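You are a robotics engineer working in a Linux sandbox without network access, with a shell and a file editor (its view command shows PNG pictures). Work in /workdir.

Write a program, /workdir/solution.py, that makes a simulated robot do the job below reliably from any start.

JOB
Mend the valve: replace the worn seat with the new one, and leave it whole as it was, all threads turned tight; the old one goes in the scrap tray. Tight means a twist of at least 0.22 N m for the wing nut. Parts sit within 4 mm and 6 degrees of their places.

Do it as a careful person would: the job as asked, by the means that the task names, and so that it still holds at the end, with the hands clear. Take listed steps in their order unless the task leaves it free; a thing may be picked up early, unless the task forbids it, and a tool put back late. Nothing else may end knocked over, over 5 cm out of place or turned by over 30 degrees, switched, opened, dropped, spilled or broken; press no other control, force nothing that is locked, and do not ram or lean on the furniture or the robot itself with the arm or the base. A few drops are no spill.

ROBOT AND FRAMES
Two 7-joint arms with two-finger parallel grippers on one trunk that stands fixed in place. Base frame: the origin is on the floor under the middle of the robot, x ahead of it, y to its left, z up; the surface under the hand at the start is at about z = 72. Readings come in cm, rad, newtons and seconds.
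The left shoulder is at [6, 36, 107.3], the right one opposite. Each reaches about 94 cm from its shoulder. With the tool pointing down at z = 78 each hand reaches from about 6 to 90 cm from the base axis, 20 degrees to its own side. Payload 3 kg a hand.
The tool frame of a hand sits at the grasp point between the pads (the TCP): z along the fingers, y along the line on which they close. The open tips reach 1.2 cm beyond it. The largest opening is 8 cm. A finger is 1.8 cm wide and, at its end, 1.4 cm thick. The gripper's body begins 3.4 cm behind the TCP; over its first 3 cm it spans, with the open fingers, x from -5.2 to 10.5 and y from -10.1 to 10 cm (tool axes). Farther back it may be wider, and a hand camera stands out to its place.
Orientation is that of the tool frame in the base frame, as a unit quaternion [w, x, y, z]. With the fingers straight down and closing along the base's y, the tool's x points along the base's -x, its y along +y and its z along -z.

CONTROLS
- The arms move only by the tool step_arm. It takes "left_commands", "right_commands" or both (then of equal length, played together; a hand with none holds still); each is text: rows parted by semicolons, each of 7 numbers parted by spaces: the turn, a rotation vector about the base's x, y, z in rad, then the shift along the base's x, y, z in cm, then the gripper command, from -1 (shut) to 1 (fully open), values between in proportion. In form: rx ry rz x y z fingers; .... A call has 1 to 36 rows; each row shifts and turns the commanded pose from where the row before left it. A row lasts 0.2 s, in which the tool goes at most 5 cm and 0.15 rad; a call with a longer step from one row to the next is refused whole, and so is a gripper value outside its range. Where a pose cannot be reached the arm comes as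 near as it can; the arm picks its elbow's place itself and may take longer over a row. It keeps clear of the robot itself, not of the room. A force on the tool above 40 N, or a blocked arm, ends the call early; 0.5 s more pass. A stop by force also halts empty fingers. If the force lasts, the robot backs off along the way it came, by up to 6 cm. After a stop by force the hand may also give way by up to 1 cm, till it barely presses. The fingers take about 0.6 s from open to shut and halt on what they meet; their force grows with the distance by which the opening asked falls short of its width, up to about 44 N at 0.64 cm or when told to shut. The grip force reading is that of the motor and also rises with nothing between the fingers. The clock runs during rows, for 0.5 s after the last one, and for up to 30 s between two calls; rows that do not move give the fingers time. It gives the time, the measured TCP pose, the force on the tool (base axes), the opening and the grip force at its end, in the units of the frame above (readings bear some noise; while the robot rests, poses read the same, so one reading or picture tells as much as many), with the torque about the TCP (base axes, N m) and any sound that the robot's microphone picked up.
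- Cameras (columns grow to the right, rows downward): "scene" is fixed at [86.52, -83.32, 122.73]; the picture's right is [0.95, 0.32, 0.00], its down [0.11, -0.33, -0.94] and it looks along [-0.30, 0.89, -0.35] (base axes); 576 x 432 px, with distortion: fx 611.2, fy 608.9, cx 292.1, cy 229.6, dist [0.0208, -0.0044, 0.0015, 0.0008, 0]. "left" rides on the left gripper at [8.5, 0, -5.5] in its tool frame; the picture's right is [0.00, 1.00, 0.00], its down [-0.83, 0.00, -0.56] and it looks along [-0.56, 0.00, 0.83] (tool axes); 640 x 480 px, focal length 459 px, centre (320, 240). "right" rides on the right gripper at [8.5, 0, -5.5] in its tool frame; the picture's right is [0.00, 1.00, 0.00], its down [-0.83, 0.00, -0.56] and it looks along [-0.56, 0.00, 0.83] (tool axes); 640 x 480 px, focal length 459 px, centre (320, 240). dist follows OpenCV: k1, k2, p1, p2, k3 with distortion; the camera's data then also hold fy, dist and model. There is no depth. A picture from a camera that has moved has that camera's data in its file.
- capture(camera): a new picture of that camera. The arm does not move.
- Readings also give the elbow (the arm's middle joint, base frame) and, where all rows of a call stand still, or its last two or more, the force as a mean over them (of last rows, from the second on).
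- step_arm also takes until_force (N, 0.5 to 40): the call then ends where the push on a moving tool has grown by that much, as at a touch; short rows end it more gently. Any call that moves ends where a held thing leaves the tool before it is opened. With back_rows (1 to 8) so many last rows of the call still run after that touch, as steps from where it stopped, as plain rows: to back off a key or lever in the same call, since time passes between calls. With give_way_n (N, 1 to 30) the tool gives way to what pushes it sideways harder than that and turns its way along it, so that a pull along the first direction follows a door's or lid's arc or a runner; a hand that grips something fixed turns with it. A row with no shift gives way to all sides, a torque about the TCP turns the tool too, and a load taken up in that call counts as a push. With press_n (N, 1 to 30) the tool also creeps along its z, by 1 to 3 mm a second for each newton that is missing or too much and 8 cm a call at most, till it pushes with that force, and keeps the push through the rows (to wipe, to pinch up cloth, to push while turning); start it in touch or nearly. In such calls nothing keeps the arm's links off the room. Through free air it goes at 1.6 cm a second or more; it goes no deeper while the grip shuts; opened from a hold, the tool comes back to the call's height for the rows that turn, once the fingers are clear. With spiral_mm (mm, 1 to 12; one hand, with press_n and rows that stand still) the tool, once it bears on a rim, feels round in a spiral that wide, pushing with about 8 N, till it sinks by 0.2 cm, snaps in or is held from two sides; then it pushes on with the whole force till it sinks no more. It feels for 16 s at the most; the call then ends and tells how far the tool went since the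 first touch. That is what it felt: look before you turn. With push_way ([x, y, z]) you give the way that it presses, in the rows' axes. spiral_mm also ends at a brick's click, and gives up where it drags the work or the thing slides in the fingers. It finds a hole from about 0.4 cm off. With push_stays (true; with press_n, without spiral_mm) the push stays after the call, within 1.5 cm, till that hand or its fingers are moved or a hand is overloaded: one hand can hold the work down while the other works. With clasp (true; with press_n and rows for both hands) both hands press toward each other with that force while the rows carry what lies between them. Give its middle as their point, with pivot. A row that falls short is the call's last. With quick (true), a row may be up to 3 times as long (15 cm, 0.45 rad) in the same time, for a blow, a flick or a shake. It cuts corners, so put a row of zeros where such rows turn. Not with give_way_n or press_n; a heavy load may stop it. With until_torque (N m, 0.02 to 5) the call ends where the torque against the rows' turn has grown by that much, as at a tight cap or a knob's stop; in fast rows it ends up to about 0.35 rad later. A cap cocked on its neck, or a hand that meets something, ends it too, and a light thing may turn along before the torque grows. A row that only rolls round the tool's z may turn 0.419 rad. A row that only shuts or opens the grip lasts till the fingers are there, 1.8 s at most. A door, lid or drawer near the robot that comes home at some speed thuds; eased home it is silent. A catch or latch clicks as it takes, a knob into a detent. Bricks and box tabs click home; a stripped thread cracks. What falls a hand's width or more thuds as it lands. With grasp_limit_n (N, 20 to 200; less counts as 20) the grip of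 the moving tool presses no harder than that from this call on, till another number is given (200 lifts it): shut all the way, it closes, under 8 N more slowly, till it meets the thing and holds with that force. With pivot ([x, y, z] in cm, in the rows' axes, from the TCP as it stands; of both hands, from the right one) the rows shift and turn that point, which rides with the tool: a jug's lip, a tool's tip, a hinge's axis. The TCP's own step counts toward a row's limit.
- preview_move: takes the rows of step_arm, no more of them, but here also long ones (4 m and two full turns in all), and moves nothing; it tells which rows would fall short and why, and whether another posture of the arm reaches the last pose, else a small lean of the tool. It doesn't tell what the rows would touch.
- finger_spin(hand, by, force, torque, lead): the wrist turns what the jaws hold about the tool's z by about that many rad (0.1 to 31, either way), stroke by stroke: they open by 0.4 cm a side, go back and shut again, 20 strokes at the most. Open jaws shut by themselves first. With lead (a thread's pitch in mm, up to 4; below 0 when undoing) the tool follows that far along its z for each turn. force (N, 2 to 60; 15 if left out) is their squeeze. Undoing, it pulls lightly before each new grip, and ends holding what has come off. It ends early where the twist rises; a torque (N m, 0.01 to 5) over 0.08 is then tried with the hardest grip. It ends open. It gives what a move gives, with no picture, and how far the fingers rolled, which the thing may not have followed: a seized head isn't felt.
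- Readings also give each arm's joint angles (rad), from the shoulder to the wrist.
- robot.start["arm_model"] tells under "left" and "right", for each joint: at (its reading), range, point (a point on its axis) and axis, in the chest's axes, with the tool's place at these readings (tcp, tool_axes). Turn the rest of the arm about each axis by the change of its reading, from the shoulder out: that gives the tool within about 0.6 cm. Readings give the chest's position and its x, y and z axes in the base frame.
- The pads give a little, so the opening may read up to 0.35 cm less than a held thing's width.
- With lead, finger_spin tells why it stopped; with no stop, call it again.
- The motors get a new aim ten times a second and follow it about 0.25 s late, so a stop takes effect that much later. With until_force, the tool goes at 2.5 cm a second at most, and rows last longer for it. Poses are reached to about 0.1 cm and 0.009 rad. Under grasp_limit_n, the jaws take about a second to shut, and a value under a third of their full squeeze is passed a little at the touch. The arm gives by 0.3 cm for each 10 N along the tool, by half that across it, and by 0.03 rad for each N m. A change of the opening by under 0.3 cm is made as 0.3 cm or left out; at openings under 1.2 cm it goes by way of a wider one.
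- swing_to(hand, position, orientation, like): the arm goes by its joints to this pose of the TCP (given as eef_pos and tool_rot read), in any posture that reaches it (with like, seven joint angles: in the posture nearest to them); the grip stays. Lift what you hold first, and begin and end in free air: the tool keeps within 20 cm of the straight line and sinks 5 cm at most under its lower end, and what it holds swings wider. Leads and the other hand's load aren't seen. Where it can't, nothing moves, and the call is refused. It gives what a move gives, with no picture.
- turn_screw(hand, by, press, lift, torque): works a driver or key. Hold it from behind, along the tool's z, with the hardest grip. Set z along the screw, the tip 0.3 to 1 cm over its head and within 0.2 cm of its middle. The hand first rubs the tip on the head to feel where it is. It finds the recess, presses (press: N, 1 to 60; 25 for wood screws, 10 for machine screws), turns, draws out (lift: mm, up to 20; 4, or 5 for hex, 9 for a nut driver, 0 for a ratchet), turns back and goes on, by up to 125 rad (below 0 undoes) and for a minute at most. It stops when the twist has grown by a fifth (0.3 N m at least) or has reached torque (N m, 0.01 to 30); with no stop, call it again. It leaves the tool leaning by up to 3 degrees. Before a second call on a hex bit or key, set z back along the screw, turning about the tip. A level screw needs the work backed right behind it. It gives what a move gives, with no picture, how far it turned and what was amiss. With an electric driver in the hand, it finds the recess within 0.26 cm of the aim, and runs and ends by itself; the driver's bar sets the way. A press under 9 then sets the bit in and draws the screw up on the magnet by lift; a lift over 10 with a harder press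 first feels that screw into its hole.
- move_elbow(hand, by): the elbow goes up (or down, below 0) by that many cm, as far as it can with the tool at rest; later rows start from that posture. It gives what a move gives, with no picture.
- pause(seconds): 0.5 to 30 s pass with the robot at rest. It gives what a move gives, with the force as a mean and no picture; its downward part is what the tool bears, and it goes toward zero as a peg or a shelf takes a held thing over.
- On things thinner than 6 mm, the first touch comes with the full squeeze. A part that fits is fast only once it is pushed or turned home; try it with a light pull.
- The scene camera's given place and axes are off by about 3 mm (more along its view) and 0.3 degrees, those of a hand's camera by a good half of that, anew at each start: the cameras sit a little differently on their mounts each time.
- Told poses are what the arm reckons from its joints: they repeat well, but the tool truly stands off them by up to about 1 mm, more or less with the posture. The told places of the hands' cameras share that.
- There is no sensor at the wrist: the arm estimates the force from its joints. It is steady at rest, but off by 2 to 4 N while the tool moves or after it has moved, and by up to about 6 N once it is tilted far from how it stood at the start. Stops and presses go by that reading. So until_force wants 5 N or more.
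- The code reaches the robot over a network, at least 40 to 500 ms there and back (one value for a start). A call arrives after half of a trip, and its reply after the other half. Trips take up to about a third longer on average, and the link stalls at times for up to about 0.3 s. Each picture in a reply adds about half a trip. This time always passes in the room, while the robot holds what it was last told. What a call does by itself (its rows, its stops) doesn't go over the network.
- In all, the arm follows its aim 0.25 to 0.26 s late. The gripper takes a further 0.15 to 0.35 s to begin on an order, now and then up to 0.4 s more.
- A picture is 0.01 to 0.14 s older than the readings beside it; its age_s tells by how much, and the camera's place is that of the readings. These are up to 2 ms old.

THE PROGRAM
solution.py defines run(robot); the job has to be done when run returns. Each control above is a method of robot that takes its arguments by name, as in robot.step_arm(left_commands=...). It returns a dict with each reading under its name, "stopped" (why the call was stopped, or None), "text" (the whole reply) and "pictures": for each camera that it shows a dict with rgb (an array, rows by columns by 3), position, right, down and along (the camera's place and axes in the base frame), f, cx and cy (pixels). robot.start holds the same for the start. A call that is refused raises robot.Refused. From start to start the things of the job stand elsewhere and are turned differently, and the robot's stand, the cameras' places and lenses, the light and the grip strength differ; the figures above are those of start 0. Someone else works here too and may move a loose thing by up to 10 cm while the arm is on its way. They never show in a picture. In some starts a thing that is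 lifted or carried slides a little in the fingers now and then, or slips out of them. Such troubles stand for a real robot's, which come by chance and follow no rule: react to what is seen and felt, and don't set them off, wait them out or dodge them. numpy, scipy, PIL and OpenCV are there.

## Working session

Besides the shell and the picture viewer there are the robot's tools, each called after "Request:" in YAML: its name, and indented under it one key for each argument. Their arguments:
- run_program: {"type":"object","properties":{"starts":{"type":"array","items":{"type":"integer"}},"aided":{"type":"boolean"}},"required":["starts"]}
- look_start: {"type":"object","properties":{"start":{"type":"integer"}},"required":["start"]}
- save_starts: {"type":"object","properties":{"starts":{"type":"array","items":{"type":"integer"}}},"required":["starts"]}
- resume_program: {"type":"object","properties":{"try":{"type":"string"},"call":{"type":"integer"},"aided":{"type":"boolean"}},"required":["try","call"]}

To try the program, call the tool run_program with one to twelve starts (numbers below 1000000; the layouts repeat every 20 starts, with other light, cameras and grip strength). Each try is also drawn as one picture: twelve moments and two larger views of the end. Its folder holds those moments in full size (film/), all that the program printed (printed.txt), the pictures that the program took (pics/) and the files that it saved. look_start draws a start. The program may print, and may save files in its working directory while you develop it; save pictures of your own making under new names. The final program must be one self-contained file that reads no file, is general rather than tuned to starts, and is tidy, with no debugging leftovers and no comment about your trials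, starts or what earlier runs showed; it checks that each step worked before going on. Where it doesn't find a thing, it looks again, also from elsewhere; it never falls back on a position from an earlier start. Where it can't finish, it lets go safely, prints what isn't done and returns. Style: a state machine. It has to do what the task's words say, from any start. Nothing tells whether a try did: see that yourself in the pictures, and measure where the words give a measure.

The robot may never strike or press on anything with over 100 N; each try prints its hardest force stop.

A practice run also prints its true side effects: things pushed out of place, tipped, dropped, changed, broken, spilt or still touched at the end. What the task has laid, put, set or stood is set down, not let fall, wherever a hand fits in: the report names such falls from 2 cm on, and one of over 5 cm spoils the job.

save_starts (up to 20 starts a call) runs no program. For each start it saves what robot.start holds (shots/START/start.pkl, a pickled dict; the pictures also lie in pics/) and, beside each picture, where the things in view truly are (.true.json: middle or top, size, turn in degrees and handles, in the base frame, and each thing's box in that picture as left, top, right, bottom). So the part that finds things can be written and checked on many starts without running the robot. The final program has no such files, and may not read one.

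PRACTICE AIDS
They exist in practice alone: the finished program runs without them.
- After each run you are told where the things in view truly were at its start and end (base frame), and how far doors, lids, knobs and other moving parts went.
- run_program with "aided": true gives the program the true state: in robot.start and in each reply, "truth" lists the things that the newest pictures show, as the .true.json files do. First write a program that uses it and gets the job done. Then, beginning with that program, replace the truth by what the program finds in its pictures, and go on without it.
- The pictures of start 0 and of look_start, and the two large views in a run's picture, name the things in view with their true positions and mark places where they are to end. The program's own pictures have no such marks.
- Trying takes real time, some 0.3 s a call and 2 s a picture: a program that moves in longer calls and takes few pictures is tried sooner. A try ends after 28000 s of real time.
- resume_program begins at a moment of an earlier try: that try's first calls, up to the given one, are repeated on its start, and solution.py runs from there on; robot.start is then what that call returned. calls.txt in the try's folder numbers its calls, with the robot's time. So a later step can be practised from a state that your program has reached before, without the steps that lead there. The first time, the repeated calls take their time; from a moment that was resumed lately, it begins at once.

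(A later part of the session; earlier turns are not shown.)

```bash
cd /workdir && sed -n 1,420p src/60_job.py
```

```text
# ----------------------------------------------------------------------------------------- job

SEEN, LIKELY, SURE = 0.45, 0.53, 0.62
HOVER = 7.0
TWIST = 0.65
MOST_STEPS = 900


class Job:
    """The state machine. Each state is a method that does one step, checks it, and returns the next state."""

    def __init__(self, robot):
        self.robot = robot
        self.hands = [Hand(robot, side) for side in ("right", "left")]
        self.bench = Bench()
        self.hand = self.part = self.goal = self.tool = self.target = self.shift = None
        self.close_shots = self.failure = None
        self.felt_height = self.recheck = False
        self.detours = 0
        self.troubles = collections.Counter()

    def run(self):
        state, steps = self.find_valve, 0
        while state:
            steps += 1
            try:
                state = self.give_up("the work does not come to an end") if steps == MOST_STEPS else state()
            except (Trouble, self.robot.Refused) as trouble:
                state = self.take_stock(trouble)

    # ---- finding things

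    def find_valve(self):
        """Find the valve roughly, give the job to the nearer arm and draw the other one back."""
        bench, pictures = self.bench, self.robot.start["pictures"]
        shots = [Shot(pictures["scene"])] + [Shot(pictures[hand.side], hand) for hand in self.hands]
        if self.troubles:
            shots = []
        near = vec(40, 0, BENCH_GUESS)
        fit = search(itertools.chain(shots, self.look_about()), bench.whole, near, 90, enough=0.5)
        if fit.score < 0.4:
            return self.give_up("the valve was not found")
        self.hands.sort(key=lambda hand: apart(hand.shoulder, fit.pose.p))
        self.hand = self.hands[0]
        away = fit.pose.R[:, 1] @ (fit.pose.p - self.hand.shoulder) > 0
        bench.place_valve(Pose.upright(fit.pose.p, fit.pose.yaw + PI * (not away)))
        self.park(self.hands[1])
        return self.survey

    def look_about(self):
        """Pictures from high above, all over the room that the arms reach."""
        for hand in self.hands:
            for angle in (0.0, 0.7, -0.7):
                heading = angle * hand.mirror
                place = vec(*hand.shoulder[:2], BENCH_GUESS + 40) + 42 * level(heading)
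                hand.move(Pose(place, attitude(heading)))
                yield hand.look()
            self.park(hand)

    def park(self, hand):
        """Draw the hand back before its shoulder, but no farther aside than it takes to be out of the way."""
        x, y, _ = hand.shoulder
        if self.bench.valve.pose:
            y = np.clip(y, *(self.bench.valve.pose.p[1] + vec(-55, 55)))
        self.bench.travel(hand, Pose((x + 34, y, self.bench.level + 38), attitude(0.0)))

    def use(self, hand):
        if hand is not self.hand:
            self.park(self.hand)
            self.hand = hand

    def vantages(self, target, height, heading, pitch=0.0):
        """Tool poses from which the hand can look at the target, those nearest to what is asked first."""
        for more, lean, spin in itertools.product((0, 6, 12), (pitch, 0.2, -0.45), sorted(wrap(HEADINGS), key=abs)):
            tool = viewpoint(target, height + more, heading + spin, lean)
            if self.hand.reaches(tool) and self.bench.room_along(self.hand, [tool], 8.0) > 1.5:
                yield tool

    def look_from(self, tool):
        if tool:
            self.bench.travel(self.hand, tool, 8.0)
        return self.hand.look()

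    def view(self, *asked):
        return self.look_from(next(self.vantages(*asked), None))

    def survey(self):
        """Look the bench over from high above: the valve, the leaflet, the tray, the new seat and the bare room."""
        bench = self.bench
        shots = []
        for u, v in ((11, -15), (11, 4), (-15, 4), (-15, -15)):
            target = bench.valve.pose((u, v, 0))
            shots.append(self.view(target, 39, bench.valve.pose.yaw + PI / 2, -0.25))
        fit = search(shots, bench.whole, bench.valve.pose.p, 15)
        if fit.score < 0.35:
            raise Trouble("the valve is not where it seemed to be")
        fit = refine(shots, bench.whole, fit.pose, vec(1, 1, 1.5, 0, 0, 0.05), reaches=(9, 7, 5, 3, 2))
        bench.place_valve(Pose.upright(fit.pose.p, bench.valve.pose.yaw + wrap(fit.pose.yaw - bench.valve.pose.yaw, PI)))
        fit = search_leaflet(shots, bench.leaflet.shape, bench.valve.pose.p, bench.bodies(bench.leaflet))
        bench.leaflet.pose = fit.pose if fit.score > SEEN else None
        for thing in (bench.tray, bench.new):
            thing.pose = None
            fit = self.scan(thing, bench.valve.pose.p, 50, shots)
            if fit.score < SEEN:
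                return self.give_up(f"the {thing.name} was not found")
            thing.pose = fit.pose
        bench.map_bare(shots)
        return self.measure

    def measure(self):
        """Look at the valve from three sides. That gives its place and the camera's mounting error."""
        bench, hand = self.bench, self.hand
        middle = bearing(bench.valve.pose.p - hand.shoulder) - hand.mirror * hand.roll_middle
        self.close_shots = [self.view(bench.valve.pose((0, 0, 8)), 18.5, middle + spin) for spin in (2.05, 0, -2.05)]
        if self.calibrate(bench.level, 0.3) < 0.5:
            raise Trouble("the valve does not look as it should")
        return self.choose

    def calibrate(self, z, doubt):
        bench = self.bench
        pose = bench.valve.pose.shifted(UP * (z - bench.level))
        fit = refine(self.close_shots, bench.whole, pose, vec(0.5, 0.5, doubt, 0, 0, 0.03),
                     [(nut.shape, nut.pose) for nut in bench.nuts], reaches=(14, 14) + FAR, hand=self.hands[0])
        bench.place_valve(fit.pose)
        return fit.score

    def scan(self, thing, near, within, shots=()):
        """Search the bench for a thing: in these pictures, then in new ones from above and from all round."""
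        near, others = vec(*near[:2], self.bench.level), self.bench.bodies(thing)
        facing = bearing(near - self.hand.shoulder)
        views = [(near, 26, heading_of(self.hand.aim), -0.2), (near, 26, facing + PI, -0.2)]
        views += [(near + 14 * out, 28, facing, -0.3) for out in ring(6)]
        best = Fit()
        for shot in itertools.chain(shots, (self.view(*view).without(others) for view in views)):
            for fallen in (False, True)[:1 + bool(thing.shape.tumbles)]:
                best = best_of([best, search([shot], thing.shape, near, within, others, SURE, fallen)])
                if best.score > SURE:
                    return best
        return best

    def two_views(self, point, thing, height=20):
        """Pictures of a point from two sides that have it in plain view, with the edges of all other things blotted out."""
        hand, others, marks = self.hand, self.bench.bodies(thing), point + 1.5 * ring(6)
        options = [(99.0, hand.aim, UP)]
        for tool in self.vantages(point, height, heading_of(hand.aim)):
            eye = tool(EYE)
            hidden = np.any([shape.hides(pose.back(marks), pose.back(eye)) for shape, pose in others], 0).mean()
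            effort = 0.08 * (eye - point)[2] + 0.15 * abs(hand.roll(tool) - hand.roll(hand.aim)) + PI - tool.tilt
            options.append((4 * hidden + effort, tool, unit(eye - point)))
        _, first, ray = feasible(options)[0]
        _, second = feasible((cost + 5 * max(0.65 - np.linalg.norm(other - ray), 0), tool) for cost, tool, other in options)[0]
        return [self.look_from(tool).without(others) for tool in (first, second)]

    def sight(self, thing, shot, spread=ON_BENCH):
        """The best fit of a thing in one picture, close to where it is thought to be."""
        others = self.bench.bodies(thing)
        fit = refine([shot], thing.shape, thing.pose, spread, others, reaches=(8, 5, 3, 2, 2))
        if fit.score < SURE:
            poses = turns_of(thing.shape, thing.pose, 0.12) if spread[5] > 0.1 else [thing.pose]
            poses = sweep([shot], thing.shape, poses, square(0.12, 4 * spread[0]), 0.12, others)
            fit = best_of([fit] + [refine([shot], thing.shape, pose, spread, others) for pose in poses])
        return fit

    def check_tray(self, shot):
        """See where the tray stands now. Returns how far it has been moved."""
        tray = self.bench.tray
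        before, fit = tray.pose, self.sight(tray, shot)
        if fit.score < SEEN:
            fit = self.scan(tray, before.p, 30)
        if fit.score < SEEN:
            raise Trouble("the scrap tray does not show")
        tray.pose = fit.pose
        return apart(before.p, tray.pose.p)

    def check_hold(self, shot):
        """See how the part sits in the fingers now."""
        hand, part = self.hand, self.part
        tool, others = hand.pose, self.bench.bodies(part)

        def fit_from(pose):
            return refine([shot], part.shape, pose, IN_FINGERS, others, tool.R, tool.p, (9, 6, 4, 3, 2, 2))

        def merit(fit):
            return fit.score - 0.12 * min(np.linalg.norm(fit.pose.p - part.pose.p), 1.0)

        fit = fit_from(part.pose)
        if fit.score < SURE:
            spins = 0.15 * np.arange(*(-10, 11) if part.makeshift else (-3, 4)) if part.shape.period == PI else [0.0]
            poses = [part.pose.turned(UP * spin, part.pose.p).turned(tool.R[:, 1] * tip, tool.p)
                     for spin in spins for tip in np.arange(-0.5, 0.51, 0.1)]
            poses = sweep([shot], part.shape, poses, grid(0.1, 0.9 * tool.R[:, 0], 2.4 * tool.R[:, 2]), 0.1, others, keep=5)
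            fit = max([fit] + [fit_from(pose) for pose in poses], key=merit)
        if merit(fit) > 0.35:
            part.pose, hand.hold = fit.pose, tool.inverse() * fit.pose

    # ---- what comes next

    def choose(self):
        """Take the valve down to the worn seat, scrap that, build it up again, and turn the nuts tight."""
        bench = self.bench
        build = [bench.new] + bench.stack
        built = list(itertools.takewhile(lambda part: part.place == "valve", build))
        if self.recheck and all(part.pose and part.place != "askew" for part in bench.parts):
            self.recheck = False
            for part in [part for part in built if part not in bench.nuts][-1:]:
                part.miss()
        missed = [part for part in bench.parts if not part.pose]
        wrong = [part for part in bench.parts if part.place in ("valve", "askew") and part not in built]
        running, down = ([nut for nut in bench.nuts if nut in built and nut.stage == stage] for stage in ("running", "down"))
        if self.failure:
            return self.finish
        if missed:
            self.part = missed[-1]
            return self.seek
        if wrong:
            self.part, self.goal = wrong[-1], "tray" if wrong[-1] is bench.worn else "bench"
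        elif bench.worn.place != "tray":
            self.part, self.goal = bench.worn, "tray"
        elif running:
            self.part, self.goal = running[0], "tight"
        elif built != build:
            self.part, self.goal = build[len(built)], "valve"
        elif down:
            self.part, self.goal = down[-1], "tight"
        else:
            return self.inspect
        return self.locate

    def seek(self):
        """The part is not where it was: look for it there, on and beside the valve, and then all over the bench."""
        bench, part = self.bench, self.part
        last, shape, others = part.last_seen, part.shape, bench.bodies()
        near = Pose.upright((*last.p[:2], bench.level), last.yaw)
        height = bench.top(near.p, 6) - bench.level + 0.6

        def close_fit(pose):
            return refine(shots, shape, pose, ASKEW, others, reaches=FAR) if pose else Fit()

        def fits():
            nonlocal shots
            yield best_of([close_fit(bench.home(part)), close_fit(search(shots, shape, near.p, 15, others).pose)])
            yield search_heap(shots, shape, near, height, others, LIKELY)
            yield search_propped(shots, shape, near.p, others)
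            far = self.scan(part, near.p, 35)
            if far.score > 0.3:
                shots = self.two_views(shape.middle(far.pose), part)
                yield close_fit(far.pose)
                yield search_propped(shots, shape, vec(*shape.middle(far.pose)[:2], bench.level), others)

        if self.hands[0].spare_reach(Pose(near.p + UP * 15, attitude(0.0))) > 0:
            self.use(self.hands[0])
        shots, fit = self.two_views(near.p + UP * min(0.6 * height + 1, 9), part), Fit()
        for other in fits():
            fit = best_of([fit, other])
            if fit.score > LIKELY:
                break
        if fit.score < SEEN:
            raise Missing(f"the {part.name} was not found again")
        spin = wrap(fit.pose.yaw - last.yaw, shape.period) if shape.period else 0.0
        part.pose = Pose(fit.pose.p, fit.pose.R @ turn(UP * (last.yaw + spin - fit.pose.yaw) * (fit.pose.tilt < 0.5)))
        if part is bench.worn and apart(part.pose.p, bench.tray.pose.p) < 15:
            self.check_tray(shots[0])
        return self.tell_sides if len(part.shapes) > 1 else self.size_up

    def tell_sides(self):
        """See from close by which way up the part lies. It counts as upside down only if that fits clearly better."""
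        part, others = self.part, self.bench.bodies(self.part)
        if part.pose.tilt > PI / 2:
            part.other_way_up()
        shots = self.two_views(part.shape.middle(part.pose), part, 16)
        fits = [best_of(refine(shots, shape, pose, ASKEW, others, reaches=FAR) for pose in turns_of(shape, part.pose, 0.4))
                for shape in part.shapes]
        flipped = int(fits[0].score < 0.91 * fits[1].score)
        if fits[flipped].score < SEEN:
            part.miss()
            raise Trouble(f"the {part.name} is not where it seemed to be")
        part.shape, part.pose = part.shapes[flipped], fits[flipped].pose
        return self.size_up

    def size_up(self):
        """Say where a part that was found again now is. What fell into the tray or beside the valve is taken up anew."""
        bench, part = self.bench, self.part
        part.pose = part.pose.shifted(UP * max(bench.level - part.shape.lowest(part.pose), 0))
        part.place = bench.place_of(part)
        self.recheck |= part.place == "askew" and apart(part.pose.p, bench.valve.pose.p) < 5
        if part.place == "bench":
            part.pose = Pose.upright((*part.pose.p[:2], bench.level), part.pose.yaw)
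        if bench.on_stud(part):
            part.travel, part.stage = np.clip(part.pose.p[2] - bench.home(part).p[2], 0, THREAD), "running"
            part.pose, part.place = self.nut_pose(part.pose.yaw), "valve" if part.travel < 0.4 * THREAD else "askew"
        elif part.flipped or part.dropped and (part.place == "tray" and self.plan_grasp() or bench.crowds_valve(part)):
            part.place = "askew"
        return self.choose

    def destination(self, part):
        """Where the part is to go, and by which turns that pose may be varied."""
        bench = self.bench
        if self.goal == "tray":
            return bench.tray.pose.shifted(UP * TRAY_FLOOR), 0.0
        if isinstance(part, Nut):
            return bench.home(part).shifted(UP * THREAD), 0.0
        return bench.home(part), part.shape.period

    def plan_grasp(self, cants=(0.0,)):
        """Choose hand and grasp. What cannot go straight to its goal is first brought to a handier place."""
        bench, part = self.bench, self.part
        part.take_by(part.ways[0])
        if bench.on_stud(part):
            return self.hands[0], self.nut_grasp(1 if self.goal == "bench" else -1)
        fallback = []
        for way, hand, pitch, cant in itertools.product(part.ways, self.hands, PITCHES + STEEP_PITCHES * part.fallen, cants):
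            part.take_by(way)
            grasps = bench.grasps(hand, part, pitch, cant)[:2]
            awkward = 3 * abs(pitch) + 10 * abs(cant) + 2 * (hand is not self.hands[0]) + 4 * part.makeshift
            fallback += [(strain + awkward, hand, tool, way) for strain, tool in grasps]
            if cant or part.fallen or part.makeshift or self.goal == "valve" and (pitch or hand is not self.hands[0]):
                continue
            if self.goal != "bench":
                grasps = feasible((strain + onward, tool) for strain, tool in grasps for onward, _ in bench.placings(
                    hand, part, tool.inverse() * part.pose, *self.destination(part))[:1])
            if grasps and grasps[0][0] < 7:
                return hand, grasps[0][1]
        if not fallback:
            return None
        _, hand, tool, way = feasible(fallback)[0]
        part.take_by(way)
        self.goal = "bench"
        return hand, tool

    def plan_drag(self):
        """A part that no hand can grasp where it stands may still be drawn nearer by one finger."""
        bench, part = self.bench, self.part
        options = []
        for hand in self.hands if part in (bench.new, bench.worn) and bench.place_of(part) == "bench" else ():
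            for strain, tool in bench.hooks(hand, part)[:6]:
                options += [(strain + cost, hand, tool, shift) for cost, shift in bench.drags(hand, part, tool)[:1]]
        if not options:
            return None
        _, hand, tool, self.shift = feasible(options)[0]
        self.goal = "nearer"
        return hand, tool

    def make_room(self):
        """No hand can get at the part: move aside what stands in the way, or take the valve down further."""
        bench, part = self.bench, self.part
        bench.shunned |= np.linalg.norm(bench.cells - part.pose.p, axis=2) < 13
        loose = bench.ignored = [other for other in bench.parts if other is not part and other.place != "tray" and other.shoves < 3]
        plan = self.plan_grasp() or self.plan_grasp(CANTS)
        bench.ignored = []
        hindering = [other for other in loose if plan and bench.strain(*plan, part.opening, other.pose(other.shape.skin)) == math.inf]
        if not hindering:
            part.miss()
            raise Trouble(f"no hand can get at the {part.name}")
        if hindering[-1].place == "valve":
            hindering = [other for other in bench.parts if other.place == "valve"]
        if part.place == "bench":
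            part.place = "askew"
        self.part, self.goal = hindering[-1], "bench"
        self.part.shoves += 1
        return self.locate

    # ---- moving a part

    def locate(self):
        """Hover over the part and see exactly where it is."""
        bench, part = self.bench, self.part
        plan = self.plan_grasp() or self.plan_drag() or self.plan_grasp(CANTS)
        if not plan:
            return self.make_room
        hand, self.tool = plan
        self.use(hand)
        bench.travel(hand, self.tool.shifted(UP * HOVER), 8.0 if self.goal == "nearer" else part.opening)
        shot = hand.look()
        if bench.on_stud(part):
            fit = self.sight(part, shot, vec(0.05, 0.05, 0.1, 0, 0, 0.3))
            fit.pose = Pose.upright(part.pose.p, fit.pose.yaw)
        else:
            fit = self.sight(part, shot, ON_BENCH if part.place == "bench" else ON_VALVE)
        if fit.score < (0.3 if bench.on_stud(part) else SEEN):
            part.miss()
            raise Trouble(f"the {part.name} is not where it was")
        shift, spin = fit.pose.p - part.pose.p, wrap(fit.pose.yaw - part.pose.yaw, part.shape.period or 2 * PI)
        spin *= part.jaw is not None and not part.fallen
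        part.pose = fit.pose
        if np.linalg.norm(shift) > 0.7 or abs(spin) > 0.3:
            return self.choose
        self.tool = self.tool.turned(UP * spin, self.tool.p).shifted(shift)
        hand.move(self.tool.shifted(UP * HOVER))
        return self.drag if self.goal == "nearer" else self.grasp

    def drag(self):
        """Hook one finger into the part's bore, and draw it along the bench."""
        hand, part = self.hand, self.part
        hand.feel(self.tool, gently=1.2)
        if hand.pose.p[2] > self.tool.p[2] + 0.8:
            raise Trouble(f"the fingers met something over the {part.name}")
        start = hand.pose.p
        hand.feel(hand.aim.shifted(self.shift), 12.0)
        part.pose = part.pose.shifted(hand.pose.p - start)
        part.miss()
        hand.rise(HOVER)
        return self.choose

    def grasp(self):
        """Come down over the part and shut the fingers on it."""
        hand, part, on_stud = self.hand, self.part, self.bench.on_stud(self.part)
        if on_stud and not self.felt_height:
            self.feel_height()
        elif hand.feel(self.tool, 8.0 + 4.0 * part.fallen) and hand.pose.p[2] > self.tool.p[2] + 0.45:
            self.doubt(part)
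            raise Trouble(f"the fingers met something over the {part.name}")
        hand.grip(0.0)
        if part.makeshift and 0.2 < hand.width < part.width + 0.6:
            part.width = hand.width
        if abs(hand.width - part.width) > 0.3:
            self.doubt(part)
            raise Trouble(f"the fingers did not get the {part.name}")
        if on_stud:
```

```bash
cd /workdir && sed -n 420,810p src/60_job.py
```

```text
        if on_stud:
            return self.unscrew if self.goal == "bench" else self.run_down
        return self.lift

    def doubt(self, part):
        """Have the part looked for afresh, unless a thread holds it."""
        if not self.bench.on_stud(part):
            part.miss()

    def feel_height(self):
        """Touch the cover beside the nut with the fingertips, which tells the height better than pictures do."""
        hand, bench = self.hand, self.bench
        expected = bench.level + 11.1 + TIP
        touched = hand.feel(self.tool.shifted(UP * (expected - 0.8 - self.tool.p[2])), gently=1.6)
        if not touched or abs(hand.pose.p[2] - expected) > 0.8:
            raise Trouble("the cover was not felt where it shows")
        self.calibrate(bench.level + hand.pose.p[2] - expected, 0.02)
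        self.felt_height = True
        self.tool = Pose(self.part.pose((0, 0, self.part.grip)), self.tool.R)
        hand.move(self.tool)

    def lift(self):
        """Draw the part straight up, clear of what it stood on or in. The pads have squared and centred it."""
        hand, part = self.hand, self.part
        hold = hand.pose.inverse() * part.pose
        square_axis = SIDEWAYS * np.sign(hold.R[1, 2]) if part.jaw is UP else unit(hold.R[:, 2] * (1, 0, 1))
        hold = hold.turned(np.cross(hold.R[:, 2], square_axis), hold((0, 0, part.grip)))
        hold.p[1] -= hold((0, 0, part.grip))[1]
        hand.part, hand.hold, part.place, self.detours = part, hold, "hand", 0
        if hand.rise(max(2.5, self.bench.top(hand.pose.p, 1.5, part) + TIP + 0.6 - hand.pose.p[2]), 30.0):
            hand.part, part.dropped = None, True
            part.miss()
            raise Trouble(f"the {part.name} did not come up with the hand")
        return self.turn_over if part.flipped else self.carry

    def turn_over(self):
        """Pass the part to the other hand, fingertips to fingertips, which brings it the right way up."""
        bench, part, giver = self.bench, self.part, self.hand
        taker = self.hands[giver is self.hands[0]]
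        middle = vec(giver.shoulder[0] + 42, 0.4 * bench.valve.pose.p[1], bench.level + 32)
        try:
            for hand, gap in ((giver, 0), (taker, 9)):
                R = turn(LENGTHWAYS * hand.mirror * PI / 2) @ attitude(PI / 4 - 0.5 * hand.mirror)
                bench.travel(hand, Pose(middle - gap * R[:, 2], R), None if hand.part else 8.0)
            self.check_hold(giver.look())
            tool = Pose(part.pose(UP * (part.shape.height - part.grip)), taker.aim.R)
            taker.move(tool.shifted(-3.5 * tool.R[:, 2]))
            if not taker.feel(tool, 12.0):
                taker.grip(0.0)
            if abs(taker.width - part.width) > 0.3:
                raise Trouble(f"the other hand did not get the {part.name}")
            part.other_way_up()
            giver.part, self.hand = None, taker
            taker.part, taker.hold = part, taker.pose.inverse() * part.pose
        finally:
            idle = giver if self.hand is taker else taker
            idle.grip(8.0)
            idle.move(idle.aim.shifted(-9 * idle.aim.R[:, 2]))
            self.park(idle)
        return self.carry

    def plan_placing(self):
        bench, hand, part = self.bench, self.hand, self.part
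        if self.goal != "bench":
            options = bench.placings(hand, part, hand.hold, *self.destination(part))
            if self.goal == "valve" and isinstance(part, Nut):
                options.sort(key=lambda option: abs(hand.roll(option[1] * hand.hold.inverse()) - 2.2))
            if options:
                return options[0][1]
            self.goal = "bench"
        both = part is bench.worn or hand is not self.hands[0]
        options = []
        for spot in bench.spots(part):
            tool = Pose(spot.p + UP * part.grip, attitude(0.0))
            if min(other.spare_reach(tool) for other in (self.hands if both else [hand])) < 3:
                continue
            stance = bench.stance(part, hand.hold, spot)
            options += bench.placings(hand, part, hand.hold, stance, PI if part is bench.cover else 0.0)[:1]
            if options and options[-1][0] < 1.5 or len(options) > 5:
                break
        if not options:
            raise Trouble(f"there is no room for the {part.name}")
        return feasible(options)[0][1]

    def carry(self):
        """Bring the part over its goal, and look at both."""
        bench, hand, part = self.bench, self.hand, self.part
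        self.target = self.plan_placing()
        hover = HOVER + 2.0 * (self.goal == "tray")
        bench.travel(hand, (self.target * hand.hold.inverse()).shifted(UP * hover))
        shot = hand.look()
        self.check_hold(shot)
        if self.goal == "bench" and self.detours < 2:
            clutter = bench.clutter(shot, part, self.target)
            if clutter.sum() > 7:
                self.detours += 1
                bench.shunned |= ndimage.binary_dilation(clutter, iterations=5)
                return self.carry
        if self.goal == "tray" and self.check_tray(shot) > 0.6:
            return self.carry
        self.tool = self.target * hand.hold.inverse()
        if bench.strain(hand, self.tool, part.opening, bench.cloud(part)) == math.inf:
            raise Trouble(f"the {part.name} sits so in the fingers that the hand lacks room there")
        hand.move(self.tool.shifted(UP * hover))
        return self.fit if self.goal == "valve" else self.set_down

    def set_down(self):
        """Lower the part till it bears on the bench or the tray's floor. It may have slid in the fingers meanwhile."""
        bench, hand, part = self.bench, self.hand, self.part
        if not hand.feel(self.tool.shifted(-UP * 1.0), gently=1.8):
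            raise Trouble(f"the {part.name} found nothing to stand on")
        if hand.pose.p[2] > self.tool.p[2] + 0.45:
            self.check_hold(hand.look())
            if part.pose.p[2] > self.target.p[2] + 0.45:
                bench.bare &= ~bench.under(part, self.target)
                raise Trouble(f"the {part.name} met something on its way down")
        return self.release

    def fit(self):
        """Lower the part onto the valve and see by the depth that it is home. After a miss, aim a little aside."""
        hand, part = self.hand, self.part
        tool = self.tool.shifted(0.16 * level(2.4 * part.misses) * (part.misses > 1))
        if not hand.feel(tool.shifted(UP * 3.2), 8.0):
            hand.trust_reading()
            hand.settle(tool.shifted(UP * 3.2))
            hand.feel(tool.shifted(-UP * 0.6), gently=1.4)
        for force in () if isinstance(part, Nut) else (12.0, 28.0):
            if force < 20 or 0.15 < hand.pose.p[2] - tool.p[2] < 0.5 and part is self.bench.new:
                self.press(force)
        short = hand.pose.p[2] - tool.p[2]
        if abs(short) > (0.4 if isinstance(part, Nut) else 0.28):
            self.count_miss()
            raise Trouble(f"the {part.name} does not go home")
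        return self.start_thread if isinstance(part, Nut) else self.release

    def count_miss(self):
        """After every third miss the part is put down, to be taken anew, and the one beneath is looked at again."""
        self.part.misses += 1
        if self.part.misses % 3 == 0:
            self.goal, self.recheck = "bench", True

    def press(self, force):
        """Push down with about this force for a moment, and ease off again."""
        hand = self.hand
        rest = hand.aim
        hand.play([rest.shifted(-UP * 0.03 * force * share) for share in (0.3, 0.6, 1, 1, 1)])
        hand.play([rest.shifted(UP * min(hand.pose.p[2] - rest.p[2], 0))])

    def let_go(self):
        hand, part = self.hand, self.part
        hand.part = None
        hand.grip(max(hand.opening, part.opening))
        if hand.aim.p[2] < self.bench.level + 18:
            hand.rise(2.0)
            hand.move(hand.aim.shifted(UP * (HOVER - 2.0)))

    def release(self):
        """Let go, and see that the part stands as it should."""
        bench, part = self.bench, self.part
        part.place, part.dropped = self.goal, False
        self.let_go()
        if self.target.tilt > part.shape.steady:
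            part.miss()
            return self.choose
        part.pose = Pose.upright((*part.pose.p[:2], part.shape.lowest(self.target)), part.pose.yaw)
        shot = self.hand.look()
        fit = self.sight(part, shot, ON_VALVE if self.goal == "valve" else ON_BENCH)
        part.pose = fit.pose
        if self.goal == "tray":
            self.check_tray(shot)
        if fit.score < SEEN or part.flipped or self.goal != "bench" and bench.place_of(part) != self.goal:
            part.miss()
            raise Trouble(f"the {part.name} does not show where it was put")
        return self.choose

    # ---- threads

    def nut_pose(self, yaw):
        return Pose.upright(self.bench.home(self.part).p + UP * self.part.travel, yaw)

    def nut_grasp(self, way):
        """The grasp along the wings that leaves the wrist most room to turn this way."""
        hand, nut = self.hands[0], self.part
        tools = [Pose(nut.pose.p + UP * nut.grip, attitude(nut.pose.yaw + spin)) for spin in (0, PI)]
        return min((tool for tool in tools if abs(hand.roll(tool)) < hand.roll_play - 0.3),
                   key=lambda tool: way * hand.roll(tool))

    def stroke(self, angle, swing=0.39, **until):
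        """Turn the gripped nut and follow its thread. Returns whether the twist stopped it.

        How the stud pulls the tool aside over half a turn tells where it truly stands.
        """
        hand, nut = self.hand, self.part
        start, rows, off = hand.aim, math.ceil(abs(angle) / swing), hand.pose.p - hand.aim.p
        path = [start.turned(UP * part, nut.pose.p).shifted(UP * PITCH * part / (2 * PI))
                for part in angle * np.arange(1, rows + 1) / rows]
        stopped = hand.play(path, **until)
        turned = wrap(heading_of(hand.aim) - heading_of(start) - angle / 2) + angle / 2
        if abs(turned) > 2.5:
            pull = (off + hand.pose.p - hand.aim.p) * (0.25, 0.25, 0)
            nut.home = nut.home.shifted(pull @ self.bench.valve.pose.R)
        nut.travel = max(nut.travel + PITCH * turned / (2 * PI), 0.0)
        nut.pose = self.nut_pose(nut.pose.yaw + turned)
        return bool(stopped)

    def room_to_turn(self, way):
        """How far the wrist may turn this way before it takes a new grip, half a turn back."""
        hand = self.hand
        return PI / 2 + 0.4 - way * hand.roll(hand.aim)

    def regrip(self, way):
        """Open, go half a turn back over the wings, and take the nut again."""
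        hand, nut = self.hand, self.part
        high = Pose(nut.pose.p + UP * (nut.grip + 2.8), attitude(heading_of(hand.aim)))
        back = [high.turned(UP * -way * PI * k / 8, high.p) for k in range(1, 9)]
        down = [back[-1].shifted(-UP * drop) for drop in (1.6, 2.6, 2.8, 2.8)]
        path = [hand.aim, high] + back + down
        if hand.play(path + path[-1:], [nut.opening] * len(path) + [0.0]) or abs(hand.width - nut.width) > 0.3:
            raise Trouble(f"the fingers did not get the {nut.name} again")
        hand.trust_reading()

    def holds_fast(self):
        """Try the gripped nut with a light pull. If it gives, the hand stays up with it."""
        hand = self.hand
        start, z = hand.aim, hand.pose.p[2]
        hand.play([start.shifted(UP * 0.45)] * 2)
        fast = hand.pose.p[2] - z < 0.2
        if fast:
            hand.play([start])
        return fast

    def unscrew(self):
        """Half turn by half turn, till the nut comes away. If it jams, it is first turned back a little."""
        hand, nut = self.hand, self.part
        limit = {} if nut.stage == "tight" else {"until_torque": 0.45}
        nut.twist, nut.stage = 0.0, "running"
        for _ in range(24):
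            z = hand.pose.p[2]
            if nut.travel > 0.6 * THREAD and not self.holds_fast():
                nut.pose = nut.pose.shifted(UP * (hand.pose.p[2] - z))
                return self.lift
            if self.room_to_turn(1) < 0.1:
                self.regrip(1)
            if self.stroke(self.room_to_turn(1), 0.14 if limit else 0.39, **limit):
                self.turn_down(PI, 0.14, until_torque=0.45)
        raise Trouble(f"the {nut.name} does not come off")

    def start_thread(self):
        """Press the nut lightly on its stud and turn it till the thread has taken."""
        hand, nut = self.hand, self.part
        hand.play([hand.aim.shifted(-UP * 0.15)])
        while self.room_to_turn(-1) > 1.0:
            nut.travel = THREAD
            stopped = self.stroke(-1.0, 0.14, until_torque=0.45)
            if not stopped and self.holds_fast():
                hand.part, nut.place, nut.stage = None, "valve", "running"
                nut.pose = self.nut_pose(nut.pose.yaw)
                return self.run_down
            if stopped:
                self.stroke(1.0, 0.14, until_torque=0.45)
                break
            hand.feel(hand.aim.shifted(-UP * 1.0), gently=1.0)
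            hand.play([hand.aim.shifted(-UP * 0.15)])
        self.count_miss()
        raise Trouble(f"the thread of the {nut.name} does not take")

    def turn_down(self, most, swing, **until):
        """One stroke toward tight, with a new grip first if the wrist has run out."""
        if self.room_to_turn(-1) < 0.1:
            self.regrip(-1)
        return self.stroke(-min(most, self.room_to_turn(-1)), swing, **until)

    def run_down(self):
        """Run the nut down to a hair over the cover: one nut that pressed alone would tip it."""
        nut = self.part
        while nut.stage == "running" and nut.travel > 0.05:
            if self.turn_down((nut.travel - 0.04) * 2 * PI / PITCH, 0.39, until_torque=0.45):
                break
        nut.stage = "down"
        if all(other.place == "valve" and other.stage != "running" for other in self.bench.nuts):
            return self.tighten
        self.let_go()
        return self.choose

    def tighten(self):
        """Turn ever more slowly as the twist rises, till it is well over what counts as tight.

        If that takes long, the cover may have settled, and the other nut is tried again.
        """
        bench, hand, nut = self.bench, self.hand, self.part
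        stops, turned = int(nut.twist > 0), 0.0
        for _ in range(40):
            yaw = nut.pose.yaw
            if stops == 0:
                stops += self.turn_down(PI, 0.12, until_torque=0.35)
            elif stops == 1:
                stops += self.turn_down(1.4, 0.04, until_torque=TWIST)
            else:
                self.turn_down(0.04, 0.04)
            turned += abs(wrap(nut.pose.yaw - yaw))
            if hand.twist > TWIST:
                break
        else:
            raise Trouble(f"the {nut.name} does not get tight")
        if turned > 2.0:
            for other in bench.nuts:
                other.stage = "down"
        nut.twist, nut.stage = hand.twist, "tight"
        self.let_go()
        return self.choose

    # ---- the end, and what to do when a step fails

    def inspect(self):
        """See that the valve is whole and the worn seat still in the tray."""
        bench = self.bench
        shots = [self.view(bench.valve.pose((0, 0, 9)), 18.5, bench.valve.pose.yaw + PI / 2 + spin) for spin in (-0.7, 0.7)]
        for part in bench.stack[1:2] + bench.stack[3:]:
            fit = refine(shots, part.shape, part.pose, vec(0.2, 0.2, 0.2, 0.04, 0.04, 0.3), bench.bodies(part), reaches=(8, 5, 3, 2))
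            if np.linalg.norm(fit.pose.p - bench.home(part).p) > 0.4 or fit.pose.tilt > 0.1:
                return self.give_up(f"the {part.name} does not sit in its place")
        worn = bench.worn
        shot = self.view(worn.pose.p, 22, bearing(worn.pose.p - self.hand.shoulder), -0.25)
        self.check_tray(shot)
        if self.sight(worn, shot).score < SEEN or bench.place_of(worn) != "tray":
            worn.miss()
            raise Trouble("the worn seat does not show in the tray")
        return self.finish

    def finish(self):
        """Draw the hand clear and say how things stand."""
        bench = self.bench
        undone = [f"the {part.name} is not in its place" for part in [bench.new] + bench.stack if part.place != "valve"]
        undone += [f"the {nut.name} is not tight" for nut in bench.nuts if nut.place == "valve" and nut.stage != "tight"]
        undone += ["the worn seat is not in the scrap tray"] * (bench.worn.place != "tray")
        if self.failure:
            print(f"Not done: {'; '.join([self.failure] + undone)}.")
        else:
            print("The valve has its new seat, both nuts are tight, and the worn seat is in the scrap tray.")
        if self.hand:
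            with contextlib.suppress(Trouble, self.robot.Refused):
                self.park(self.hand)

    def take_stock(self, trouble):
        """After a failed step: get clear, and take the work up again from a fresh look."""
        print(f"Trouble: {trouble}.")
        self.troubles[str(trouble)] += 1
        if isinstance(trouble, Lost):
            self.part.miss()
            self.hand.part, self.part.dropped = None, True
        if self.failure:
            return self.put_down if self.hand and self.hand.part else self.finish
        if self.troubles[str(trouble)] >= getattr(trouble, "tries", Trouble.tries):
            return self.give_up(str(trouble))
        if isinstance(trouble, Missing):
            return self.choose
        if self.part is None:
            return self.find_valve
        return self.draw_back if isinstance(trouble, Lost) else self.back_off

    def draw_back(self):
        """The part has fallen and may stand round the fingers, so they rise before they open."""
        self.hand.rise(4.0)
        self.hand.grip(8.0)
        return self.choose

    def back_off(self):
        hand = self.hand
        if hand.part:
            hand.rise(3.0, 20.0)
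            return self.carry
        self.let_go()
        return self.choose

    def give_up(self, reason):
        """Set down what the hand holds, and end."""
        self.failure, self.goal = reason, "bench"
        return self.back_off if self.part else self.finish

    def put_down(self):
        """The last resort: lower the part where it is, and let go once something bears it."""
        hand, part = self.hand, self.part
        hand.part, part.place = None, "bench"
        hand.feel(hand.aim.shifted(UP * (self.bench.level - part.pose.p[2] - 0.5)))
        self.let_go()
        return self.finish


def run(robot):
    Job(robot).run()
```

```bash
cd /workdir && cat dev/trace.py && ls runs | tail -30
```

```text
# ===== development tracing (not part of the final program)
import time, traceback, pickle, os
_F = open('trace.txt', 'w')
_print = print
def print(*a, **k):
    k.pop('flush', None); _print(*[str(x).replace(', ', ',') for x in a], file=_F, flush=True, **k)
    if str(a[0]).startswith(('Not done', 'The valve', 'cpu', 'Traceback')): _print(*a, '[c%d]' % _T['calls'], **k)
_T = dict(n=0, clock=0.0, calls=0, log=[], truth=None, job=None)
def _r(v, d=2): return np.round(np.asarray(v, float), d).tolist()
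def _save(shot, bodies, tag, others=()):
    _T['n'] += 1
    px = np.vstack([shot.outline(s, p, others)[1] for s, p in bodies] + [np.zeros((0, 2))])
    im = np.ascontiguousarray(shot.image.astype(np.uint8)[:, :, ::-1])
    for p in px: cv2.circle(im, tuple((p * 16).astype(int)), 14, (0, 255, 0), -1, cv2.LINE_AA, 4)
    cv2.putText(im, tag, (4, 40), 0, 0.6, (0, 0, 0), 3); cv2.putText(im, tag, (4, 40), 0, 0.6, (0, 255, 255), 1)
    cv2.imwrite('ov%03d_c%d.jpg' % (_T['n'], _T['calls']), im)
class _Proxy:
    def __init__(s, robot): s._r = robot; s.start = robot.start; s.Refused = robot.Refused
    def __getattr__(s, name):
        f = getattr(s._r, name)
        def call(**kw):
            _T['calls'] += 1
            r = f(**kw)
            _T['clock'] = r.get('clock', _T['clock'])
            if r.get('truth'): _T['truth'] = r['truth']
            _T['log'].append((name, kw, {k: v for k, v in r.items() if k != 'pictures'}))
            extra = [l for l in r['text'].split('\n') if not l.startswith(('stops so far', 'left_', 'right_', 'chest', 'clock', 'right joints', 'left joints')) and 'changed by as much' not in l]
            if extra and name != 'capture': print('      !', _T['calls'], extra)
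            return r
        return call
_play = Hand.play
def _tplay(s, path, openings=None, **u):
    try:
        st = _play(s, path, openings, **u)
    finally:
        print('      c%d t%.0f %s n%d %s p%s err%s roll%.2f w%.2f F%s M%.2f' % (_T['calls'], _T['clock'], s.side[0], len(path), ''.join('%s%g' % (k[6], v) for k, v in u.items()), _r(s.pose.p), _r(s.pose.p - s.aim.p), s.roll(s.pose), s.width, [int(round(x)) for x in [l[2] for l in _T['log'] if s.side + '_ft_force' in l[2]][-1][s.side + '_ft_force']], s.twist), end='')
        ja = [l[2] for l in _T['log'] if s.side + '_joint angles' in l[2]][-1][s.side + '_joint angles']
        if s.pose.R[2, 2] > -0.9: print(' pitch%.2f joints%s j7roll%.2f' % (math.asin(-s.pose.R[2, 0]), _r(ja, 1), ja[6] - s.roll_middle), end='')
        print(' STOP' if _T['log'] and _T['log'][-1][2].get('stopped') else '')
    return st
Hand.play = _tplay
def _tp(p): return '%s yaw%.0f tilt%.1f' % (_r(p.p), math.degrees(p.yaw), math.degrees(p.tilt)) if p else None
def _truth(name):
    key = {'worn seat': 'worn', 'new seat': 'new seat', 'cover': 'cover', 'stem guide': 'guide', 'scrap tray': 'scrap tray'}.get(name, 'nut' if 'nut' in name else name)
    return [(t['centre'], t['yaw'], t['tilt']) for t in _T['truth'] or [] if key in t['name'] and 'centre' in t] or ''
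_sight = Job.sight
def _tsight(s, thing, shot, *a, **k):
    f = _sight(s, thing, shot, *a, **k)
    print('    sight c%d %s %.2f %s d%s' % (_T['calls'], thing.name, f.score, _tp(f.pose), _r(f.pose.p - thing.pose.p) if thing.pose else ''), _truth(thing.name))
    _save(shot, [(thing.shape, f.pose)], 'sight %s %.2f' % (thing.name, f.score), s.bench.bodies(thing)); return f
Job.sight = _tsight
_hold = Job.check_hold
def _thold(s, shot):
    h = s.hand.hold; r = _hold(s, shot); n = s.hand.hold; f = judge([shot], s.part.shape, s.part.pose, s.bench.bodies(s.part))
    print('    hold c%d %s %.2f %s d%s rot%s' % (_T['calls'], s.part.name, f.score, _r(n.p), _r(n.p - h.p), _r(np.degrees(rotvec(n.R @ h.R.T)), 1)), _truth(s.part.name))
    _save(shot, [(s.part.shape, s.part.pose)], 'hold %s %.2f' % (s.part.name, f.score)); return r
Job.check_hold = _thold
_search = search
def search(shots, shape, *a, **k):
    seen = []
    def it():
        for x in shots: seen.append(x); yield x
    f = _search(it(), shape, *a, **k)
    print('    search c%d %d shots %.2f %s' % (_T['calls'], len(seen), f.score, _tp(f.pose)))
    if f.pose and seen: _save(seen[-1], [(shape, f.pose)], 'search %.2f' % f.score)
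    return f
_cal = Job.calibrate
def _tcal(s, *a):
    r = _cal(s, *a); c = s.hands[0].calibration
    print('    calibrate %.2f %s cal %s %s' % (r, _tp(s.bench.valve.pose), _r(c.p), _r(rotvec(c.R), 4))); return r
Job.calibrate = _tcal
_cl = Bench.clutter
def _tcl(s, *a):
    r = _cl(s, *a); print('    clutter', r.sum()); return r
Bench.clutter = _tcl
_bare = Bench.map_bare
def _tbare(s, shots):
    _bare(s, shots); print('    leaflet', _tp(s.leaflet.pose))
    ims = [sample(x.image, x.project(s.cells))[:, :, ::-1] for x in shots] + [np.dstack([s.bare * 255] * 3)] * 2
    cv2.imwrite('bare.jpg', cv2.resize(np.hstack(ims[:5]).astype(np.uint8), None, fx=2, fy=2))
Bench.map_bare = _tbare
def _trun(s):
    state = s.find_valve
    while state:
        print('== c%d t%.0f %s %s %s' % (_T['calls'], _T['clock'], state.__name__, s.part.name if s.part else '', s.goal or ''), flush=True)
        if state.__name__ == 'choose':
            r = s.robot; s.robot = None
            for h in s.hands: h.robot = None
            keep = getattr(s, 'close_shots', None); s.close_shots = None
            try: _T.setdefault('states', {})[_T['calls']] = _dump(s)
            finally:
                s.robot = r; s.close_shots = keep
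                for h in s.hands: h.robot = r
        if state.__name__ in STOP_AT or STOP_IF and STOP_IF(s, state): return
        try: state = state()
        except (Trouble, s.robot.Refused) as trouble: state = s.take_stock(trouble)
def _dump(s):
    P = lambda p: (p.p.tolist(), p.R.tolist()) if p else None
    b = s.bench
    return dict(things={t.name: dict(pose=P(t.pose), last_seen=P(t.last_seen), **{k: getattr(t, k) for k in ('place', 'travel', 'twist', 'stage', 'dropped', 'last_seen') if k != 'last_seen' if hasattr(t, k)}) for t in [b.valve, b.tray, b.leaflet] + b.parts},
                hands=[(h.side, P(h.calibration), P(h.aim), h.opening) for h in s.hands], hand=s.hand.side, felt=s.felt_height, bare=np.packbits(b.bare).tolist(), cells=b.cells[[0, 0, -1], [0, -1, 0]].tolist())
_sides = Job.tell_sides
def tell_sides(s):
    p = s.part; r = _sides(s); o = s.bench.bodies(p)
    sc = [best_of(refine(_T['two'], shape, pose, ASKEW, o, reaches=FAR) for pose in turns_of(shape, p.pose, 0.4)).score for shape in p.shapes]
    print('Sides: %s up %.2f down %.2f' % (p.name, *sc), _truth(p.name))
    for x in _T['two']: _save(x, [], 'sides')
    return r
Job.tell_sides = tell_sides
_size = Job.size_up
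def size_up(s):
    r = _size(s); p = s.part
    print('Found: %s %s%s %s uvz%s cpu%.0f' % (p.name, p.place, ' FLIPPED' * p.flipped, _tp(p.pose), _r(s.bench.valve.pose.back(p.pose.p), 1), time.process_time() - _T['t0']), _r(p.shape.middle(p.pose), 1), _truth(p.name))
    return r
Job.size_up = size_up
STOP_AT, STOP_IF = (), None
def run(robot):
    t = time.process_time()
    job = _T['job'] = Job(_Proxy(robot))
    try:
        if RESUME: _resume(job)
        _trun(job)
    except Exception: traceback.print_exc(); print(traceback.format_exc())
    print('cpu %.0f s, clock %.0f, calls %d, troubles %d' % (time.process_time() - t, _T['clock'], _T['calls'], sum(job.troubles.values())))
    pickle.dump(dict(log=_T['log'], states=_T.get('states'), start={k: v for k, v in robot.start.items() if k != 'pictures'}), open('log.pkl', 'wb'))
RESUME, MISS = None, ()
def _resume(s):
    P = lambda p: Pose(p[0], np.array(p[1])) if p else None
    b = s.bench; d = RESUME
    for t in [b.valve, b.tray, b.leaflet] + b.parts:
        for k, v in d['things'][t.name].items(): setattr(t, k, P(v) if k in ('pose', 'last_seen') else v)
    by = {h.side: h for h in s.hands}; s.hands = [by[x[0]] for x in d['hands']]
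    for h, x in zip(s.hands, d['hands']): h.calibration, h.aim, h.opening = P(x[1]), P(x[2]), x[3]
    s.hand = by[d['hand']]; s.felt_height = True
    b.bare = np.unpackbits(np.array(d['bare'], np.uint8))[:CELLS * CELLS].reshape(CELLS, CELLS).astype(bool)
    s.find_valve = s.choose
    for name in MISS: [p for p in b.parts if p.name == name][0].miss()

# ---- made slips
DROPS = None   # dict(p=chance for each first carry, seed=..., parts=names or None, rows=(a, b))
_follow = Hand.follow
def _dfollow(s, path, opening=None):
    if DROPS and s.part and len(path) > 4:
        job = _T['job']; key = (s.part.name, job.goal, s.part in _T.setdefault('out', set()) and job.goal == 'bench')
        rng = _T.setdefault('rng', np.random.default_rng(DROPS['seed'] + int(abs(job.robot.start['right_eef_pos'][0]) * 100 + job.robot.start['pictures']['scene']['f'] * 100)))
        if key[:2] not in _T.setdefault('seen', set()):
            _T['seen'].add(key[:2])
            if rng.random() < DROPS['p'] and any(n in s.part.name for n in DROPS.get('parts') or ['']) and job.goal in DROPS.get('goals', [job.goal]):
                lo, hi = DROPS.get('rows', (0, 9)); k = int(rng.integers(lo, hi + 1))
                k = min(k, len(path) - 1) if k >= 0 else max(len(path) + k, 0)
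                print('Made slip: %s to %s at row %d of %d, foot %s' % (s.part.name, job.goal, k, len(path), _r(job.bench.valve.pose.back((path[k] * s.hold).p), 1)))
                p = (path + [path[-1]] * 3)[:k + 3]
                s.play(p, [0.0] * k + [s.part.width + 0.9] * 3)
                s.play([s.aim] * 3, [0.0] * 3)
    return _follow(s, path, opening)
Hand.follow = _dfollow
_seek = Job.seek
def seek(s):
    _T['t0'] = time.process_time(); r = _seek(s); p = s.part
    if p.pose:
        for x in _T['two']: _save(x, [(p.shape, p.pose)], 'seek %s %.2f' % (p.name, judge(_T['two'], p.shape, p.pose, s.bench.bodies(p)).score))
        print('    seek score %.2f' % judge(_T['two'], p.shape, p.pose, s.bench.bodies(p)).score)
    return r
Job.seek = seek
_two = Job.two_views
def _ttwo(s, *a):
    _T['two'] = _two(s, *a); return _T['two']
Job.two_views = _ttwo
025_start3
025_start9
026_start3
027_start3
028_start3
029_start13
030_start20
030_start21
030_start22
030_start23
030_start24
030_start25
030_start26
030_start27
030_start28
030_start29
030_start30
030_start31
031_start40
031_start41
031_start43
031_start44
031_start45
031_start47
031_start49
031_start50
031_start53
031_start54
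031_start56
031_start57
```

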